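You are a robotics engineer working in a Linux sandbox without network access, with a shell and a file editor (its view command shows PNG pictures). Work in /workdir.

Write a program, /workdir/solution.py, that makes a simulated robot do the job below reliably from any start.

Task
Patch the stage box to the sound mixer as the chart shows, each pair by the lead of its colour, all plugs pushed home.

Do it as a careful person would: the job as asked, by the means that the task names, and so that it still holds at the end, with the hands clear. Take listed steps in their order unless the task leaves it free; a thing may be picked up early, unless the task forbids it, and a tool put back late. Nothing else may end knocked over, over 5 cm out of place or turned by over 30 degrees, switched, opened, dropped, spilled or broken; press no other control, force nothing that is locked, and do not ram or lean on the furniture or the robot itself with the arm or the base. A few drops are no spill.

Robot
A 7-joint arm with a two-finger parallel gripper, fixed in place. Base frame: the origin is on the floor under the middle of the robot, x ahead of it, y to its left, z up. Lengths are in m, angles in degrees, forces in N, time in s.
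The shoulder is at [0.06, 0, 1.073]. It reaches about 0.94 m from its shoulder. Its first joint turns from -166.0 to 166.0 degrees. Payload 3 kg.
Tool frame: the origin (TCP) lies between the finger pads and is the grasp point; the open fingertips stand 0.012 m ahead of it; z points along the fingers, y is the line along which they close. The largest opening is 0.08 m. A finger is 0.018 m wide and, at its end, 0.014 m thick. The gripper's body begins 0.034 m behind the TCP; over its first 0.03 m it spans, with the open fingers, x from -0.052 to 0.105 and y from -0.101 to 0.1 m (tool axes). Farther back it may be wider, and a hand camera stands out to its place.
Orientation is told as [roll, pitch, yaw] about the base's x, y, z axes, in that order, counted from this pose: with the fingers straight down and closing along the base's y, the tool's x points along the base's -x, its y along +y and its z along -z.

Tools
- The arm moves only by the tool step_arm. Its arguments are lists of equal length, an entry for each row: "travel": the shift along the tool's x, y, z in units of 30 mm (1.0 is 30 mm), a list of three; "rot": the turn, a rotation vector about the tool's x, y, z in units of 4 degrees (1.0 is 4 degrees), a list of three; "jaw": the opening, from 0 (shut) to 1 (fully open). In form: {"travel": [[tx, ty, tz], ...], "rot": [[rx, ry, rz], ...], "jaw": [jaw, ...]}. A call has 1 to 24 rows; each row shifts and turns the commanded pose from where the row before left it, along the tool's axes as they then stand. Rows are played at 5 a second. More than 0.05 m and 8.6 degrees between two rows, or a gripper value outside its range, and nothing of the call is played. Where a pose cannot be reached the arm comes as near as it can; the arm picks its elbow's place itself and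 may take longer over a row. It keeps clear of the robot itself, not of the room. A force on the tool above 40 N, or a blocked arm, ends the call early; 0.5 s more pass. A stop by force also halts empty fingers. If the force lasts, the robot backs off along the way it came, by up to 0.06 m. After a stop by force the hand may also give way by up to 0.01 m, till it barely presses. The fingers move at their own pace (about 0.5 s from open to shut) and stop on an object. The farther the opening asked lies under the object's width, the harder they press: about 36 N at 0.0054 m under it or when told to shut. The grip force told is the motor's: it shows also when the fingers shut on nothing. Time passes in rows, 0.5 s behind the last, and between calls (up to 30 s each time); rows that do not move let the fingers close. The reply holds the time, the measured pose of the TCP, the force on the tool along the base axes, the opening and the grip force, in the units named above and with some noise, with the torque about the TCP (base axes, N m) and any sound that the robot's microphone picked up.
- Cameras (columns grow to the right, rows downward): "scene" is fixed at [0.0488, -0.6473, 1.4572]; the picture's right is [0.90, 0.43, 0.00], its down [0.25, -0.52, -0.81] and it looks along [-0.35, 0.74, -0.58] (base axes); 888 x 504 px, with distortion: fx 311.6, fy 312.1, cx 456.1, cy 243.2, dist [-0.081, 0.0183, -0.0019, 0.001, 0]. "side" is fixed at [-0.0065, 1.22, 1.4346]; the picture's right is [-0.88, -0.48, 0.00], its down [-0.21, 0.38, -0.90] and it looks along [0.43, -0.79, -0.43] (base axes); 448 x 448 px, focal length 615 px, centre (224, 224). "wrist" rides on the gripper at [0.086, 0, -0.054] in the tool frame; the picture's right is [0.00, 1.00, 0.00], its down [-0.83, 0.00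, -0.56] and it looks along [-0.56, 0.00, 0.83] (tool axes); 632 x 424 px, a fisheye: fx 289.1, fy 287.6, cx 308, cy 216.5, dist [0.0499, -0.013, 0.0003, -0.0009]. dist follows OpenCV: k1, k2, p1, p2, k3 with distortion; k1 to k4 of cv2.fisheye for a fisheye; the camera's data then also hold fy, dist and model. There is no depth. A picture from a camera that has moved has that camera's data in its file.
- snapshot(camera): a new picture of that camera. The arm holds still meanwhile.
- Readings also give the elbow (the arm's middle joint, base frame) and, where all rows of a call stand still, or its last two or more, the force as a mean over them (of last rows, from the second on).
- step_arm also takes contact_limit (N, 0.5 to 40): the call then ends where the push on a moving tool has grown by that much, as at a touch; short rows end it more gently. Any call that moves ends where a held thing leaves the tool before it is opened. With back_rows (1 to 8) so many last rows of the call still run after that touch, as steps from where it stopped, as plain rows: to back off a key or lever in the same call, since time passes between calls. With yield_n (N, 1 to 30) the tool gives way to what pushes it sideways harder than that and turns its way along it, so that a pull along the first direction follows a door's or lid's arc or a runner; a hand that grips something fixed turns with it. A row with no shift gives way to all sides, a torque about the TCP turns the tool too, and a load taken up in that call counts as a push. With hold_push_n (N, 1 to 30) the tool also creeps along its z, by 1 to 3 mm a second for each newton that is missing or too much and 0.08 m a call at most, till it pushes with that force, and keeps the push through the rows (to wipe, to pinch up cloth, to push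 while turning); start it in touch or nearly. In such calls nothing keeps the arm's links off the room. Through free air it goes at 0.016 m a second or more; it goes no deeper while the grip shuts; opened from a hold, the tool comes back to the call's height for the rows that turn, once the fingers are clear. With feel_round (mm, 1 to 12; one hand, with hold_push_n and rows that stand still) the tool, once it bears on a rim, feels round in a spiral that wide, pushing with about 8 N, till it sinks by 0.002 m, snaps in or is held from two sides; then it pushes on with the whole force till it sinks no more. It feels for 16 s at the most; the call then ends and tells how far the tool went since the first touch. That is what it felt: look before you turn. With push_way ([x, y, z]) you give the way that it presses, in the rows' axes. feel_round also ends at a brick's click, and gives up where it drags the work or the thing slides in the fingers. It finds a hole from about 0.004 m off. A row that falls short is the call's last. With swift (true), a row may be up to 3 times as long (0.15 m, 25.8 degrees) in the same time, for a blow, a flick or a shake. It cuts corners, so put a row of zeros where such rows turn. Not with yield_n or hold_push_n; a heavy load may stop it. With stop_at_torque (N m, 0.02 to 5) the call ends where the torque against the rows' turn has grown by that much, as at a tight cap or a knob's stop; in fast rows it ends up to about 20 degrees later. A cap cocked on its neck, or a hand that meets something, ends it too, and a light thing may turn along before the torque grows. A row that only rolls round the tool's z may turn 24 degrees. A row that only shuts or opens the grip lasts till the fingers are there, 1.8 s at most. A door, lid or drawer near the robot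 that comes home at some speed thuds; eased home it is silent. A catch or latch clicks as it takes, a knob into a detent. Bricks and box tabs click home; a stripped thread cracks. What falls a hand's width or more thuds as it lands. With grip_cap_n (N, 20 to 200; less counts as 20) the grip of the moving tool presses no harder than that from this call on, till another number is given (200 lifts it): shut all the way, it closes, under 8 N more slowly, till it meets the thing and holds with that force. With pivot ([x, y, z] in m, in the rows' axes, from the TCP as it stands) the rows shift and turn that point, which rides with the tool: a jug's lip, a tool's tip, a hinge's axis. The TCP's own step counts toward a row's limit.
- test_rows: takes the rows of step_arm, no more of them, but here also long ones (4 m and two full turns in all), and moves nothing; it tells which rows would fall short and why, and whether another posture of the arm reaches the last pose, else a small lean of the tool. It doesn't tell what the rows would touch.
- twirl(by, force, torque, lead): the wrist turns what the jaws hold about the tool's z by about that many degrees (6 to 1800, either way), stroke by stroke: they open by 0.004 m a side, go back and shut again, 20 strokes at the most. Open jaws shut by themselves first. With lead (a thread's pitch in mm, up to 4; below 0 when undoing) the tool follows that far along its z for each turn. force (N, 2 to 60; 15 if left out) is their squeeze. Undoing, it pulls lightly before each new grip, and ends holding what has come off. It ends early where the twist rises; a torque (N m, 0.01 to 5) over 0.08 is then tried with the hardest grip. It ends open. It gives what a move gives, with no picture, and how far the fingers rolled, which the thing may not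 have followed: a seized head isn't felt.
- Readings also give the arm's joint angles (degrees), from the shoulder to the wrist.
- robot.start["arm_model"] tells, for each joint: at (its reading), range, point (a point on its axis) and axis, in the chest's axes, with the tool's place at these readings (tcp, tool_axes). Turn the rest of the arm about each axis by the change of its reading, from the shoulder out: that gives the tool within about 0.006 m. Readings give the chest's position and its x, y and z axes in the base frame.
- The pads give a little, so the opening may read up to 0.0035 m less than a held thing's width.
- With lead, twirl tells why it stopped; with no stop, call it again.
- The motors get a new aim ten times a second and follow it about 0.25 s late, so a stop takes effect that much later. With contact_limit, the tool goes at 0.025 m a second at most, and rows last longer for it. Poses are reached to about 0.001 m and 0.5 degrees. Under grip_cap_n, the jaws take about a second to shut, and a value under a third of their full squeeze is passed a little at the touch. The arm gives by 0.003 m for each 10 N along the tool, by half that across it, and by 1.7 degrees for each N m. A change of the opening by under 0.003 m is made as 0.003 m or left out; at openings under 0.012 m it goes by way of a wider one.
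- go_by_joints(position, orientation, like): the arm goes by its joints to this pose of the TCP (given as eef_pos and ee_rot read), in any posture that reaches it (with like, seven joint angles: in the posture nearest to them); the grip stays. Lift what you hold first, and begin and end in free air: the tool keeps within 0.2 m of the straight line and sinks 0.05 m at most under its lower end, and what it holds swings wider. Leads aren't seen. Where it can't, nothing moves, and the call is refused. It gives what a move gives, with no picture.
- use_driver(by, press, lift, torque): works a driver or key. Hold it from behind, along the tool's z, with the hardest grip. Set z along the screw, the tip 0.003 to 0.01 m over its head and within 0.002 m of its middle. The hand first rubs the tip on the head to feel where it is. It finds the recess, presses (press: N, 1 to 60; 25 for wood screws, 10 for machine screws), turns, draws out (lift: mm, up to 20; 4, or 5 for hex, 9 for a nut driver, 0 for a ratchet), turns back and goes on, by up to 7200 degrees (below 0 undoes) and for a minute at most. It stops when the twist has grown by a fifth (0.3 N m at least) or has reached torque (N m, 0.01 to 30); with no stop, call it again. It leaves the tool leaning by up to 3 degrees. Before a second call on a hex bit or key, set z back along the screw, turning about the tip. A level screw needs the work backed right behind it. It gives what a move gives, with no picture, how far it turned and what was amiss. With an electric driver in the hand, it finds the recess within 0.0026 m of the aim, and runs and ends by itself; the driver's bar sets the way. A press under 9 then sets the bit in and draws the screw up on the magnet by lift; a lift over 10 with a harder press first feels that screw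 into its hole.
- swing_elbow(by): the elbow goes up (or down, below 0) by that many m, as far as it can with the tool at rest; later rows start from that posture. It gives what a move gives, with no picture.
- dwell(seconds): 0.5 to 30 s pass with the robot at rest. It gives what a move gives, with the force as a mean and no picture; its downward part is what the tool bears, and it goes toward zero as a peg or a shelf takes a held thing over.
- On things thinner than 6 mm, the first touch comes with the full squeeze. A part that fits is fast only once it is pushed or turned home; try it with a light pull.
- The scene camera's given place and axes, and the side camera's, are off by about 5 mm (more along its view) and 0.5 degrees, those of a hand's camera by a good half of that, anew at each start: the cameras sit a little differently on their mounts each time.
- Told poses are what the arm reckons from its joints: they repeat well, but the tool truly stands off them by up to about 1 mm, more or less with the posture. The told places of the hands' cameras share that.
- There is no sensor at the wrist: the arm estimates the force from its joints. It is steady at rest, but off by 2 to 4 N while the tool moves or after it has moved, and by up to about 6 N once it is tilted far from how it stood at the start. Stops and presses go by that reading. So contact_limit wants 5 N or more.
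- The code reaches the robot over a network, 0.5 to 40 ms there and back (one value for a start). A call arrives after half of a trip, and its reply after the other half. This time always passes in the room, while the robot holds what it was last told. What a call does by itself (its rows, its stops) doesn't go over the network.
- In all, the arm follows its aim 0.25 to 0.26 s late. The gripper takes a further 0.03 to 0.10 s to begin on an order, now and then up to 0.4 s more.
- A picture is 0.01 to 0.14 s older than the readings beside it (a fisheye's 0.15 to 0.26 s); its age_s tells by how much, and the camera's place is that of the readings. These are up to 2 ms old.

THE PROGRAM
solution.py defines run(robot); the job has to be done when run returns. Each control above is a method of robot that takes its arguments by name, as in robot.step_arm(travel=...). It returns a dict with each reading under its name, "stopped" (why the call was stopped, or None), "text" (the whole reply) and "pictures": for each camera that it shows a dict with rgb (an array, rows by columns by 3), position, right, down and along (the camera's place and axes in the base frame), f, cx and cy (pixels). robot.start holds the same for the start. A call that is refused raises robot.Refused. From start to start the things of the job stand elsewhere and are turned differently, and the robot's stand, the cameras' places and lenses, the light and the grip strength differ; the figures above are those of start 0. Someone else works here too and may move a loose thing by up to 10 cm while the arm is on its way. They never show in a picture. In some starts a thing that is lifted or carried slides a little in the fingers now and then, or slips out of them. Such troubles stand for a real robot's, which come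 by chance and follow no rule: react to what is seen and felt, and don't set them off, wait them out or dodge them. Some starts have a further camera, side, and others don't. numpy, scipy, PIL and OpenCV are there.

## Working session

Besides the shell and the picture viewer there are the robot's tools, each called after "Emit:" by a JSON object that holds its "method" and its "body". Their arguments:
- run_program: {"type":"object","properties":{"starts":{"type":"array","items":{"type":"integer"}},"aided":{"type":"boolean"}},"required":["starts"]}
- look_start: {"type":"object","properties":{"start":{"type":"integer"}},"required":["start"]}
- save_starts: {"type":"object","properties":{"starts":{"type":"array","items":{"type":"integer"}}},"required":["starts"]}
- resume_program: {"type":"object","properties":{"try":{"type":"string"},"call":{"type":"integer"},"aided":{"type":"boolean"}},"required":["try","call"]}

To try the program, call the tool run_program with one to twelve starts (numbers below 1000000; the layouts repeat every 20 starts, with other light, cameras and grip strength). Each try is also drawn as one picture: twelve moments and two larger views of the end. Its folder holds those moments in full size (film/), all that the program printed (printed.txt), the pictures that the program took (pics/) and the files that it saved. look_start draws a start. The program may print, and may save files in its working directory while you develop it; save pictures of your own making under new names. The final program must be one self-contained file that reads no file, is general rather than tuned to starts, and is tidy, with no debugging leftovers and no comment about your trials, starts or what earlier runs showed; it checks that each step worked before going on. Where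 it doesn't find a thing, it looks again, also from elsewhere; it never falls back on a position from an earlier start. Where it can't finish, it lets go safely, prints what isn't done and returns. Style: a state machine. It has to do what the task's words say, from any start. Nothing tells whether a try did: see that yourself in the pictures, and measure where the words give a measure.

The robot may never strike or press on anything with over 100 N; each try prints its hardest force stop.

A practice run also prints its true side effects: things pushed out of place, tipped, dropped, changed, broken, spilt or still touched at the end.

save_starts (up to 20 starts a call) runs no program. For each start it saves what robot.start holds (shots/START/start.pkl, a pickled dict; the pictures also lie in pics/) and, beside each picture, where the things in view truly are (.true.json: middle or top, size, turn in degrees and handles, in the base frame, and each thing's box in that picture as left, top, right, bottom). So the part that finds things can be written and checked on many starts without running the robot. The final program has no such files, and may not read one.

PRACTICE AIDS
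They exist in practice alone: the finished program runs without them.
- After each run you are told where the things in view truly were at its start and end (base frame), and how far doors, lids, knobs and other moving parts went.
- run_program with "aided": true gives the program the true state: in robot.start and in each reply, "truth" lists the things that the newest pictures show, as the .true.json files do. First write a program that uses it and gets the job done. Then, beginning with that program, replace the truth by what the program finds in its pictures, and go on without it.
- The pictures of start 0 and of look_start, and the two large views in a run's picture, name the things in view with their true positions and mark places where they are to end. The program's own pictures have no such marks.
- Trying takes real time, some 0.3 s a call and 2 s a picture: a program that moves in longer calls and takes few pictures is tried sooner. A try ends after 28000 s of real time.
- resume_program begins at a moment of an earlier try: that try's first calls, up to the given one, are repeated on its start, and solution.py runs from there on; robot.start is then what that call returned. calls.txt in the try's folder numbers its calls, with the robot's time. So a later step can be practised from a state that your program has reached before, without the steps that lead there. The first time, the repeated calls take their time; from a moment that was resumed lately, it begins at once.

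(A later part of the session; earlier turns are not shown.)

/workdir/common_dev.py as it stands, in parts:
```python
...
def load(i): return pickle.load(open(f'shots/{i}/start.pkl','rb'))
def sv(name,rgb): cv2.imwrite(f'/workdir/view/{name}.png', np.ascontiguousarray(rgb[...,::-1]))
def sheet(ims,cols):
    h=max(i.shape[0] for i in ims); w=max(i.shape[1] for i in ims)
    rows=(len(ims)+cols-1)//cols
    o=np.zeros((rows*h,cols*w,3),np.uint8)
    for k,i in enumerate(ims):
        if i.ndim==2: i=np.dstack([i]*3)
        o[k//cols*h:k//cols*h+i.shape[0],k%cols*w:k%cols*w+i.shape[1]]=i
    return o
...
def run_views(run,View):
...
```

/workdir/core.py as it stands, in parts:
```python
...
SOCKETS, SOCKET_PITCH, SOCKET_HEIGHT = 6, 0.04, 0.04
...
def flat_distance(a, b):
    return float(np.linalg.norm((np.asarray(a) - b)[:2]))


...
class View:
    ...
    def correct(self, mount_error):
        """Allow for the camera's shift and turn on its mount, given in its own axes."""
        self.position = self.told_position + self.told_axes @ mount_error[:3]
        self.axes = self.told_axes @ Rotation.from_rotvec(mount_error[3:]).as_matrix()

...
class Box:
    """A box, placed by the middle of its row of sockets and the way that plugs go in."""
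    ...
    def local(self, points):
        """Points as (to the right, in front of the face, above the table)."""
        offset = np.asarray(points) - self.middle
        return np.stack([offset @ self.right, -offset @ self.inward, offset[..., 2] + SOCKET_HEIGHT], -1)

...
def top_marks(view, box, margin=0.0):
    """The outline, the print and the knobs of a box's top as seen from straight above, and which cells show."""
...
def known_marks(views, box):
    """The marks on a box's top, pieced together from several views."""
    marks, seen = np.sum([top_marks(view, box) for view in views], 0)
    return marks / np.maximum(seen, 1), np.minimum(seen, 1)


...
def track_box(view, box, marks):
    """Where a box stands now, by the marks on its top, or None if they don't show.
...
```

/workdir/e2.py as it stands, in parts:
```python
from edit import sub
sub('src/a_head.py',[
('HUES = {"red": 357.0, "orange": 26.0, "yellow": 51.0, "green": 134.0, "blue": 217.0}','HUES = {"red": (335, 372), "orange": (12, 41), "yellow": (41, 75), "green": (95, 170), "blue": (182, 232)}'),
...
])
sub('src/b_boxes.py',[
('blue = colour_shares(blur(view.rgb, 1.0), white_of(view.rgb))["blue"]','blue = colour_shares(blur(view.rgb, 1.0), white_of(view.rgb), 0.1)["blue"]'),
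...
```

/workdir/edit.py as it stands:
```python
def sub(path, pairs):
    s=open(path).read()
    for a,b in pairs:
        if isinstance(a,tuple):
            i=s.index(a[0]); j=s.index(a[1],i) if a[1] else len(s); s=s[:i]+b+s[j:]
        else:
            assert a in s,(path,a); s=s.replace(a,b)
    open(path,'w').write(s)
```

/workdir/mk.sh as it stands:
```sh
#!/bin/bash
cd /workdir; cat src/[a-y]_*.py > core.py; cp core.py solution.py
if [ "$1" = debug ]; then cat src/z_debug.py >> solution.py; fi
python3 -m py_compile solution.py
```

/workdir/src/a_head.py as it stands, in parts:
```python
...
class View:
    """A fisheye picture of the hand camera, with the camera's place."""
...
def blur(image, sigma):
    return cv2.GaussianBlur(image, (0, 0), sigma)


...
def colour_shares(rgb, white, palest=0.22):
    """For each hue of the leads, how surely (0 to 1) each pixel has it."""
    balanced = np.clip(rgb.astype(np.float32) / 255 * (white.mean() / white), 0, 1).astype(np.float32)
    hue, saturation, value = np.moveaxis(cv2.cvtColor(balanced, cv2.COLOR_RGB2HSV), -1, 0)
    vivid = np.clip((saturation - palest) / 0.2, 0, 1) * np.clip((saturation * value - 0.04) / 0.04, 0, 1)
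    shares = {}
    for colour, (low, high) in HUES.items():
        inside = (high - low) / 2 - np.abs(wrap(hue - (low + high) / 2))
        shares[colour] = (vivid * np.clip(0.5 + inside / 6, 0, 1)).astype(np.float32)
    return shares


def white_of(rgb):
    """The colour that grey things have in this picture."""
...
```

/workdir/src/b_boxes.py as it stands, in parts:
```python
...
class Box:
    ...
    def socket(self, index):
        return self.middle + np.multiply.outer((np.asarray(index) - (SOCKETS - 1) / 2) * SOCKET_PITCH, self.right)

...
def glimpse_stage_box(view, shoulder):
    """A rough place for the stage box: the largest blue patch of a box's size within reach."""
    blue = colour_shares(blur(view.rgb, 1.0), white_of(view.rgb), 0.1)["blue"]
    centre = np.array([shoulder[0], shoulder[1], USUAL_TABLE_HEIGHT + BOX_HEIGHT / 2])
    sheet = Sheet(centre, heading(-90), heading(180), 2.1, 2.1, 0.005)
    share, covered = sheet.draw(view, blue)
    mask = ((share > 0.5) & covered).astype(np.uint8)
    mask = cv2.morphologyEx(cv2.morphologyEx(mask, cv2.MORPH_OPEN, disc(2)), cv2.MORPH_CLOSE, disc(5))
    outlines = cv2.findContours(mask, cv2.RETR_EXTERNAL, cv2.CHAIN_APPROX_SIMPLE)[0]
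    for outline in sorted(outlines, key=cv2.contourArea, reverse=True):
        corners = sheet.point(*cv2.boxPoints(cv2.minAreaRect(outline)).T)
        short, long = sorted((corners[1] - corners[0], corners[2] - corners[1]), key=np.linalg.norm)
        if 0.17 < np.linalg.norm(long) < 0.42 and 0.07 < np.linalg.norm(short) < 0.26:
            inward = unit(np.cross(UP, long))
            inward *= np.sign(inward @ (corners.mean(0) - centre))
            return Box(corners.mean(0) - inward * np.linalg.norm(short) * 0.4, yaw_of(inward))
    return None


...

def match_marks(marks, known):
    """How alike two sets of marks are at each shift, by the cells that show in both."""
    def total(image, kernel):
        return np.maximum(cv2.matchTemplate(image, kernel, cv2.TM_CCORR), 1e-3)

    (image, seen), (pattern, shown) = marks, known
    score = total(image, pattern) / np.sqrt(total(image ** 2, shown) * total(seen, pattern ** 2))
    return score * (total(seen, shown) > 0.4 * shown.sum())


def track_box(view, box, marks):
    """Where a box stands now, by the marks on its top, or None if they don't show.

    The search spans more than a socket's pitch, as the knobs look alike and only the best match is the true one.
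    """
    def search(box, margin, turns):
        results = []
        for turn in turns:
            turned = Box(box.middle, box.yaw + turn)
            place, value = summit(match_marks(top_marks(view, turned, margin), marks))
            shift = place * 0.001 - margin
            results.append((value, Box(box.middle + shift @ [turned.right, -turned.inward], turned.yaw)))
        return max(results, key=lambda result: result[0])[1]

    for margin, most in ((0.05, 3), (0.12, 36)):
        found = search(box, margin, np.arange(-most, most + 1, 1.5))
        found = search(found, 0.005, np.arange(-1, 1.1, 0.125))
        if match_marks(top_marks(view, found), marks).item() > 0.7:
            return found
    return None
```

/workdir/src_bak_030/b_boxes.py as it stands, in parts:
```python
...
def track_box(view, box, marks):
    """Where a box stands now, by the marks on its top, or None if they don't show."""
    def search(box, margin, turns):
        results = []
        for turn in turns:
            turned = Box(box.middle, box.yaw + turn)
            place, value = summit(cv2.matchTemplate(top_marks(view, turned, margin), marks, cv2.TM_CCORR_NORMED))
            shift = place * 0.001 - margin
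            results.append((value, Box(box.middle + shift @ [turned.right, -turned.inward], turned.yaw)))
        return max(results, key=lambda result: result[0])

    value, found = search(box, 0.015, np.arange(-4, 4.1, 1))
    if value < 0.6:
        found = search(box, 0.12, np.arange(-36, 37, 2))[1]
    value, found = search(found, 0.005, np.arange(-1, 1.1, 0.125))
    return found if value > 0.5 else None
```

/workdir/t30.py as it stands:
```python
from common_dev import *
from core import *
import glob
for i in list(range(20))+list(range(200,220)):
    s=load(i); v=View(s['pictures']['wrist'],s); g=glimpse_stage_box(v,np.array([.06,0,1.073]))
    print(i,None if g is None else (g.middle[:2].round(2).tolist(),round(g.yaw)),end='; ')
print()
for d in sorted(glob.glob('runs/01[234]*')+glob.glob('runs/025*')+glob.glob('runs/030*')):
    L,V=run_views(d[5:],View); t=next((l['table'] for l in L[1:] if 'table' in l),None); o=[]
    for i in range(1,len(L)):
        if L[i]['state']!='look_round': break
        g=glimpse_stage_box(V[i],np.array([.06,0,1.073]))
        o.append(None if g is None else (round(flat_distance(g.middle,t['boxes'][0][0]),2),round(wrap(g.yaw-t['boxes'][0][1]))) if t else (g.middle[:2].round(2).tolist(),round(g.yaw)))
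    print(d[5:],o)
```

```bash
cd /workdir; cat > e3.py <<'E'
from edit import sub
sub('src/a_head.py',[('(white.mean() / white), 0, 1)','(white.max() / white), 0, 1)')])
E
PYTHONPATH=. python3 e3.py; ./mk.sh debug; python3 t30.py | head -1; python3 t30.py | tail -5; python3 - <<'E'
from common_dev import *
from core import *
ims=[]
for i in (8,17,208,2,6,14,205,217):
    s=load(i); v=View(s['pictures']['wrist'],s)
    b=colour_shares(blur(v.rgb, 1.0), white_of(v.rgb), 0.1)["blue"]; im=v.rgb.copy(); im[b>.5]=(255,0,255); ims.append(cv2.resize(im,None,fx=.6,fy=.6))
sv('a',sheet(ims,4))
E
```

```text
0 ([0.71, 0.34], 5); 1 ([0.3, 0.6], 45); 2 ([0.54, 0.57], 135); 3 ([0.44, 0.64], 58); 4 ([0.35, 0.65], 41); 5 None; 6 ([0.54, 0.51], 137); 7 ([0.53, 0.58], 132); 8 ([0.97, 0.77], 43); 9 ([0.52, 0.64], 140); 10 ([0.4, 0.68], 51); 11 ([0.48, 0.54], 143); 12 ([0.63, 0.32], 0); 13 ([0.32, 0.7], 52); 14 ([0.47, 0.56], 144); 15 ([0.49, 0.59], 114); 16 ([0.3, 0.56], 49); 17 ([0.96, 0.83], 43); 18 ([0.57, 0.64], 139); 19 ([0.37, 0.63], 52); 200 ([0.63, 0.34], 5); 201 ([0.28, 0.58], 44); 202 ([0.38, 0.62], 47); 203 ([0.45, 0.65], 55); 204 ([0.35, 0.65], 42); 205 ([0.53, 0.57], 135); 206 None; 207 ([0.4, 0.65], 41); 208 ([0.94, 0.75], 40); 209 ([0.37, 0.67], 49); 210 ([0.39, 0.68], 55); 211 ([0.35, 0.55], 55); 212 ([0.63, 0.32], 0); 213 ([0.33, 0.7], 51); 214 ([0.32, 0.57], 50); 215 ([0.36, 0.64], 47); 216 ([0.32, 0.56], 49); 217 ([0.57, 0.62], 131); 218 ([0.41, 0.67], 50); 219 ([0.36, 0.66], 52); 
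025_start55 [(0.07, 1), (0.01, -1)]
030_start60 [(0.01, 0), (0.06, 1)]
030_start62 [(0.07, 6), (0.01, 0)]
030_start74 [([0.28, 0.58], 49), ([0.32, 0.58], 50), None, None, ([0.3, 0.52], 54), ([0.32, 0.57], 48), ([0.33, 0.57], 49), None, None, None]
030_start75 [(0.07, -74), (0.01, -2)]
```

View /workdir/view/a.png

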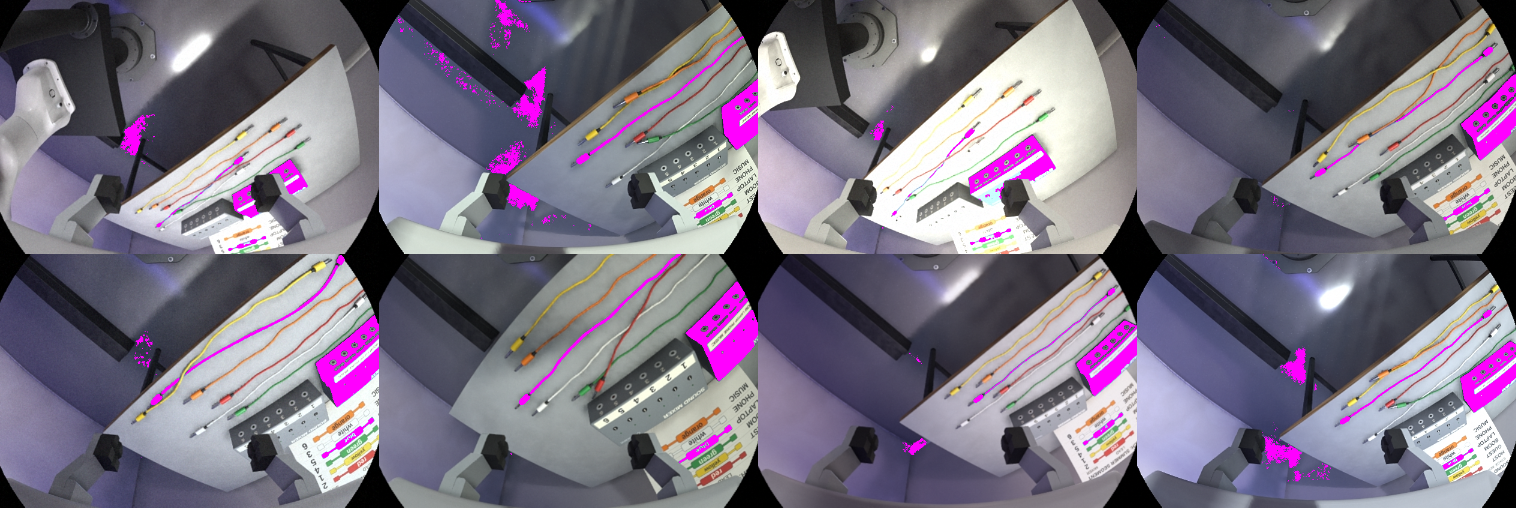

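```bash
cd /workdir; cat > e4.py <<'E'
from edit import sub
sub('src/b_boxes.py',[('''    mask = ((share > 0.5) & covered).astype(np.uint8)
    mask = cv2.morphologyEx(cv2''','''    mask = ((share > 0.5) & covered & (np.linalg.norm(sheet.points - centre, axis=-1) < 1.0)).astype(np.uint8)
    mask = cv2.morphologyEx(cv2''')])
E
PYTHONPATH=. python3 e4.py; ./mk.sh debug; python3 t30.py | head -1
```

```text
0 ([0.71, 0.34], 5); 1 ([0.3, 0.6], 45); 2 ([0.54, 0.57], 135); 3 ([0.44, 0.64], 58); 4 ([0.35, 0.65], 41); 5 None; 6 ([0.54, 0.51], 137); 7 ([0.53, 0.58], 132); 8 ([0.49, 0.62], 115); 9 ([0.52, 0.64], 140); 10 ([0.4, 0.68], 51); 11 ([0.48, 0.54], 143); 12 ([0.63, 0.32], 0); 13 ([0.32, 0.7], 52); 14 ([0.47, 0.56], 144); 15 ([0.49, 0.59], 114); 16 ([0.3, 0.56], 49); 17 ([0.57, 0.6], 135); 18 ([0.57, 0.64], 139); 19 ([0.37, 0.63], 52); 200 ([0.63, 0.34], 5); 201 ([0.28, 0.58], 44); 202 ([0.38, 0.62], 47); 203 ([0.45, 0.65], 55); 204 ([0.35, 0.65], 42); 205 ([0.53, 0.57], 135); 206 None; 207 ([0.4, 0.65], 41); 208 None; 209 ([0.37, 0.67], 49); 210 ([0.39, 0.68], 55); 211 ([0.35, 0.55], 55); 212 ([0.63, 0.32], 0); 213 ([0.33, 0.7], 51); 214 ([0.32, 0.57], 50); 215 ([0.36, 0.64], 47); 216 ([0.32, 0.56], 49); 217 ([0.57, 0.62], 131); 218 ([0.41, 0.67], 50); 219 ([0.36, 0.66], 52); 
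```

Emit:
{"method": "run_program", "body": {"starts": [74,208,218,75], "aided": true}}

```text
start 74: the program ran to its end; ended at 957 s after 689 calls; force stops 0; side effects: none; picture: runs/032_start74/film.png
truly, at the start (base frame, m): red lead middle [0.321, 0.435, 0.744]; red plug middle [0.112, 0.63, 0.747], turned -140.0 degrees; red plug middle [0.573, 0.303, 0.747], turned -11.0 degrees; yellow lead middle [0.265, 0.326, 0.743]; yellow plug middle [0.062, 0.533, 0.747], turned -137.0 degrees; yellow plug middle [0.47, 0.121, 0.747], turned 47.0 degrees; green lead middle [0.376, 0.466, 0.743]; green plug middle [0.168, 0.668, 0.747], turned -134.0 degrees; green plug middle [0.586, 0.266, 0.747], turned 48.0 degrees; blue lead middle [0.401, 0.315, 0.743]; blue plug middle [0.197, 0.52, 0.747], turned 49.0 degrees; blue plug middle [0.615, 0.118, 0.747], turned -136.0 degrees; white lead middle [0.423, 0.356, 0.743]; white plug middle [0.207, 0.549, 0.747], turned 52.0 degrees; white plug middle [0.638, 0.161, 0.747], turned -139.0 degrees; orange lead middle [0.311, 0.356, 0.743]
truly, at the end (base frame, m): red lead middle [0.281, 0.434, 0.757]; red plug middle [0.248, 0.645, 0.78], turned -41.0 degrees; red plug middle [0.488, 0.415, 0.78], turned -48.0 degrees; yellow lead middle [0.269, 0.426, 0.758]; yellow plug middle [0.278, 0.619, 0.78], turned -36.0 degrees; yellow plug middle [0.459, 0.443, 0.78], turned 140.0 degrees; green lead middle [0.338, 0.394, 0.757]; green plug middle [0.308, 0.592, 0.78], turned -40.0 degrees; green plug middle [0.545, 0.359, 0.78], turned 137.0 degrees; blue lead middle [0.367, 0.349, 0.757]; blue plug middle [0.338, 0.566, 0.78], turned -22.0 degrees; blue plug middle [0.573, 0.33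, 0.78], turned -47.0 degrees; white lead middle [0.398, 0.383, 0.757]; white plug middle [0.368, 0.54, 0.78], turned -39.0 degrees; white plug middle [0.516, 0.387, 0.78], turned -44.0 degrees; orange lead middle [0.399, 0.309, 0.757]
All leads are plugged in as the chart shows.
dry0 y1 dro1 mao0 o0 maw0 w0 mar1 r1 b0 mag1 w1 g1 mag0 g0 y0 b1 o1 r0 | pics 116 calls 689 cpu 42 track min 0.87 margin 0.09

start 208: the program ran to its end; ended at 1007 s after 719 calls; force stops 0; side effects: none; picture: runs/032_start208/film.png
truly, at the start (base frame, m): red lead middle [0.345, 0.53, 0.744]; red plug middle [0.144, 0.738, 0.747], turned -135.0 degrees; red plug middle [0.547, 0.321, 0.747], turned 47.0 degrees; yellow lead middle [0.368, 0.384, 0.743]; yellow plug middle [0.149, 0.575, 0.747], turned -133.0 degrees; yellow plug middle [0.587, 0.194, 0.747], turned 52.0 degrees; green lead middle [0.391, 0.589, 0.744]; green plug middle [0.195, 0.8, 0.747], turned -138.0 degrees; green plug middle [0.582, 0.373, 0.747], turned 47.0 degrees; blue lead middle [0.491, 0.426, 0.743]; blue plug middle [0.248, 0.584, 0.747], turned 57.0 degrees; blue plug middle [0.733, 0.267, 0.747], turned -125.0 degrees; white lead middle [0.544, 0.448, 0.743]; white plug middle [0.3, 0.602, 0.747], turned 52.0 degrees; white plug middle [0.781, 0.281, 0.747], turned -124.0 degrees; orange lead middle [0.33, 0.473, 0.743]
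truly, at the end (base frame, m): red lead middle [0.329, 0.541, 0.758]; red plug middle [0.286, 0.754, 0.78], turned -48.0 degrees; red plug middle [0.535, 0.504, 0.78], turned 146.0 degrees; yellow lead middle [0.316, 0.523, 0.757]; yellow plug middle [0.315, 0.726, 0.78], turned -42.0 degrees; yellow plug middle [0.503, 0.528, 0.78], turned 162.0 degrees; green lead middle [0.39, 0.491, 0.758]; green plug middle [0.343, 0.698, 0.78], turned 133.0 degrees; green plug middle [0.6, 0.458, 0.78], turned 144.0 degrees; blue lead middle [0.42, 0.456, 0.761]; blue plug middle [0.372, 0.67, 0.78], turned -43.0 degrees; blue plug middle [0.633, 0.434, 0.78], turned -37.0 degrees; white lead middle [0.437, 0.441, 0.756]; white plug middle [0.4, 0.642, 0.78], turned -43.0 degrees; white plug middle [0.568, 0.481, 0.78], turned -37.0 degrees; orange lead middle [0.457, 0.41, 0.758]
All leads are plugged in as the chart shows.
dry0 y1 dro1 mao0 o0 r1 maw0 w0 b0 mag1 pug1 mag1 w1 g1 mag0 g0 y0 mab1 b1 o1 pro1 r0 | pics 122 calls 719 cpu 45 track min 0.88 margin 0.10

start 218: the program ran to its end; ended at 942 s after 672 calls; force stops 0; side effects: none; picture: runs/032_start218/film.png
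truly, at the start (base frame, m): red lead middle [0.405, 0.518, 0.745]; red plug middle [0.232, 0.75, 0.747], turned 32.0 degrees; red plug middle [0.552, 0.273, 0.747], turned -141.0 degrees; yellow lead middle [0.421, 0.381, 0.743]; yellow plug middle [0.215, 0.585, 0.747], turned -139.0 degrees; yellow plug middle [0.628, 0.178, 0.747], turned 54.0 degrees; green lead middle [0.504, 0.536, 0.743]; green plug middle [0.3, 0.741, 0.747], turned -135.0 degrees; green plug middle [0.71, 0.332, 0.747], turned 46.0 degrees; blue lead middle [0.552, 0.386, 0.743]; blue plug middle [0.332, 0.575, 0.747], turned 63.0 degrees; blue plug middle [0.772, 0.198, 0.747], turned -134.0 degrees; white lead middle [0.487, 0.481, 0.743]; white plug middle [0.294, 0.698, 0.747], turned 40.0 degrees; white plug middle [0.658, 0.249, 0.747], turned -145.0 degrees; orange lead middle [0.376, 0.507, 0.743]
truly, at the end (base frame, m): red lead middle [0.386, 0.527, 0.756]; red plug middle [0.342, 0.742, 0.78], turned -36.0 degrees; red plug middle [0.594, 0.497, 0.78], turned 141.0 degrees; yellow lead middle [0.373, 0.514, 0.757]; yellow plug middle [0.372, 0.715, 0.78], turned -30.0 degrees; yellow plug middle [0.564, 0.523, 0.78], turned 160.0 degrees; green lead middle [0.452, 0.478, 0.756]; green plug middle [0.403, 0.69, 0.78], turned 138.0 degrees; green plug middle [0.655, 0.445, 0.78], turned -42.0 degrees; blue lead middle [0.476, 0.444, 0.757]; blue plug middle [0.433, 0.663, 0.78], turned -32.0 degrees; blue plug middle [0.685, 0.418, 0.78], turned -43.0 degrees; white lead middle [0.44, 0.49, 0.761]; white plug middle [0.463, 0.638, 0.78], turned -40.0 degrees; white plug middle [0.625, 0.471, 0.78], turned -41.0 degrees; orange lead middle [0.511, 0.402, 0.758]
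All leads are plugged in as the chart shows.
dry0 y1 dro1 mao0 o0 r1 maw0 w0 b0 maw1 w1 mag0 g0 mag1 g1 y0 b1 o1 r0 | pics 114 calls 672 cpu 43 track min 0.91 margin 0.13

start 75: the program ran to its end; ended at 1007 s after 719 calls; force stops 0; side effects: none; picture: runs/032_start75/film.png
truly, at the start (base frame, m): red lead middle [0.383, 0.578, 0.744]; red plug middle [0.211, 0.811, 0.747], turned -144.0 degrees; red plug middle [0.588, 0.376, 0.747], turned 52.0 degrees; yellow lead middle [0.415, 0.315, 0.743]; yellow plug middle [0.215, 0.526, 0.747], turned -138.0 degrees; yellow plug middle [0.615, 0.106, 0.747], turned 46.0 degrees; green lead middle [0.38, 0.586, 0.743]; green plug middle [0.165, 0.78, 0.747], turned -133.0 degrees; green plug middle [0.61, 0.411, 0.747], turned 58.0 degrees; blue lead middle [0.411, 0.428, 0.743]; blue plug middle [0.198, 0.625, 0.747], turned 78.0 degrees; blue plug middle [0.594, 0.206, 0.747], turned -154.0 degrees; white lead middle [0.506, 0.387, 0.743]; white plug middle [0.321, 0.61, 0.747], turned -140.0 degrees; white plug middle [0.693, 0.167, 0.747], turned 37.0 degrees; orange lead middle [0.333, 0.435, 0.743]
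truly, at the end (base frame, m): red lead middle [0.342, 0.52, 0.757]; red plug middle [0.295, 0.721, 0.78], turned -45.0 degrees; red plug middle [0.564, 0.49, 0.78], turned 132.0 degrees; yellow lead middle [0.33, 0.507, 0.759]; yellow plug middle [0.324, 0.693, 0.78], turned -33.0 degrees; yellow plug middle [0.54, 0.522, 0.78], turned 139.0 degrees; green lead middle [0.391, 0.47, 0.76]; green plug middle [0.353, 0.666, 0.78], turned 65.0 degrees; green plug middle [0.612, 0.426, 0.78], turned 128.0 degrees; blue lead middle [0.415, 0.427, 0.759]; blue plug middle [0.382, 0.638, 0.78], turned 31.0 degrees; blue plug middle [0.636, 0.394, 0.78], turned -54.0 degrees; white lead middle [0.407, 0.426, 0.757]; white plug middle [0.411, 0.611, 0.78], turned -41.0 degrees; white plug middle [0.588, 0.458, 0.78], turned -54.0 degrees; orange lead middle [0.447, 0.38, 0.757]
All leads are plugged in as the chart shows.
dry0 tug0 y1 dro1 o0 maw0 w0 mag1 mar1 mar1 r1 b0 w1 g1 g0 y0 b1 o1 r0 | pics 121 calls 719 cpu 44 track min 0.89 margin 0.04
```

```bash
cd /workdir; cat > t31.py <<'E'
from common_dev import *
from core import *
import sys,time
def singular(marks):
    image,seen=marks; n=40; both=seen[:,n:]*seen[:,:-n]; return (image[:,n:]-image[:,:-n])*both,both
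def mm(marks,known):
    def total(image, kernel):
        return np.maximum(cv2.matchTemplate(image, kernel, cv2.TM_CCORR), 1e-3)
    (image, seen), (pattern, shown) = marks, known
    return total(image, pattern) / np.sqrt(total(image ** 2, shown) * total(seen, pattern ** 2)), total(seen, shown)/shown.sum()
for run in sys.argv[1:]:
    L,V=run_views(run,View)
    idx=[i for i in range(1,len(L)) if L[i]['state']=='survey_boxes']
    last=idx[-1]; boxes=[Box(*b) for b in L[last]['table']['boxes']]
    mount=L[last+1]['mount']
    def view(i):
        v=V[i]; v.correct(mount); return v
    marks=[known_marks([view(last),view(last-1)],boxes[0]),known_marks([view(last-4),view(last-5)],boxes[1])]
    out=[]
    for i in range(last+1,len(L)):
        if L[i]['state'] not in('scan','inspect','check') or abs(L[i]['reading']['ee_rot'][1]-15)>3: continue
        v=view(i)
        for n,b in enumerate(boxes):
            if abs(b.local(v.position)[0])<0.1:
                f=track_box(v,b,marks[n]); m=top_marks(v,f,0.05)
                s,o=mm(m,marks[n]); a,oa=mm(singular(m),singular(marks[n]))
                out.append((s[50,50],max(s[50,10],s[50,90]),a[50,50],max(a[50,10],a[50,90]),o[50,50],oa[50,50]))
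        if len(out)>30: break
    out=np.array(out); print(run,out.min(0).round(2),out.max(0).round(2))
E
python3 t31.py 032_start75 032_start74 032_start208 032_start218
```

```text
032_start75 [0.89 0.72 0.65 0.   0.7  0.66] [0.95 0.83 0.85 0.   0.81 0.78]
032_start74 [0.87 0.67 0.59 0.   0.72 0.65] [0.93 0.71 0.89 0.   0.77 0.72]
032_start208 [0.88 0.66 0.6  0.   0.71 0.64] [0.92 0.76 0.84 0.   0.84 0.81]
032_start218 [0.93 0.71 0.83 0.   0.74 0.69] [0.94 0.75 0.9  0.   0.79 0.75]
```

```bash
cd /workdir; cat > e5.py <<'E'
from edit import sub
sub('src/b_boxes.py',[(("def match_marks(","def track_box("),'''def match_marks(marks, known):
    """How alike two sets of marks are at each shift, by the cells that show in both.

    The knobs would match a socket farther along as well, so what differs from socket to socket counts again.
    """
    def total(image, kernel):
        return np.maximum(cv2.matchTemplate(image, kernel, cv2.TM_CCORR), 1e-3)

    def likeness(image, seen, pattern, shown):
        score = total(image, pattern) / np.sqrt(total(image ** 2, shown) * total(seen, pattern ** 2))
        return score * (total(seen, shown) > 0.35 * shown.sum())

    def differences(image, seen):
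        pitch = round(SOCKET_PITCH / 0.001)
        both = seen[:, pitch:] * seen[:, :-pitch]
        return (image[:, pitch:] - image[:, :-pitch]) * both, both

    return 0.7 * likeness(*marks, *known) + 0.3 * likeness(*differences(*marks), *differences(*known))


'''),
('''    """Where a box stands now, by the marks on its top, or None if they don't show.

    The search spans more than a socket's pitch, as the knobs look alike and only the best match is the true one.
    """
''','''    """Where a box stands now, by the marks on its top, or None if they don't show."""
'''),
('for margin, most in ((0.05, 3), (0.12, 36)):','for margin, most in ((0.015, 3), (0.12, 36)):'),
('.item() > 0.7:','.item() > 0.68:'),
])
E
PYTHONPATH=. python3 e5.py; ./mk.sh debug; cat > t32.py <<'E'
from common_dev import *
from core import *
import sys,time
rng=np.random.default_rng(0)
for run in sys.argv[1:]:
    L,V=run_views(run,View)
    idx=[i for i in range(1,len(L)) if L[i]['state']=='survey_boxes']
    last=idx[-1]; boxes=[Box(*b) for b in L[last]['table']['boxes']]
    mount=L[last+1]['mount']
    def view(i):
        v=V[i]; v.correct(mount); return v
    marks=[known_marks([view(last),view(last-1)],boxes[0]),known_marks([view(last-4),view(last-5)],boxes[1])]
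    out=[]
    for i in range(last+1,len(L)):
        if L[i]['state'] not in('scan','inspect','check') or abs(L[i]['reading']['ee_rot'][1]-15)>3: continue
        v=view(i)
        for n,b in enumerate(boxes):
            if abs(b.local(v.position)[0])<0.1:
                t=time.time(); f=track_box(v,b,marks[n]); t1=time.time()-t
                g=Box(b.middle+(rng.choice([-.04,.04])*b.right if len(out)%2 else rng.uniform(-.07,.07,3)*[1,1,0]),b.yaw+(0 if len(out)%2 else rng.uniform(-20,20)))
                t=time.time(); f2=track_box(v,g,marks[n]); t2=time.time()-t
                out.append((match_marks(top_marks(v,f),marks[n]).item(),1000*flat_distance(f.middle,b.middle),-1 if f2 is None else 1000*np.abs(f2.socket([0,5])-f.socket([0,5])).max(),t1,t2))
        if len(out)>9: break
    out=np.array(out); print(run,out.min(0).round(2),out.max(0).round(2))
E
python3 t32.py 032_start75 032_start74 032_start208
```

```text
032_start75 [0.83 0.02 0.   0.4  2.98] [0.93 0.34 0.76 0.44 3.34]
032_start74 [0.82 0.29 0.   0.43 3.27] [0.95 0.5  0.33 0.45 3.45]
032_start208 [0.85 0.12 0.   0.43 3.35] [0.91 0.69 0.55 0.48 3.71]
```

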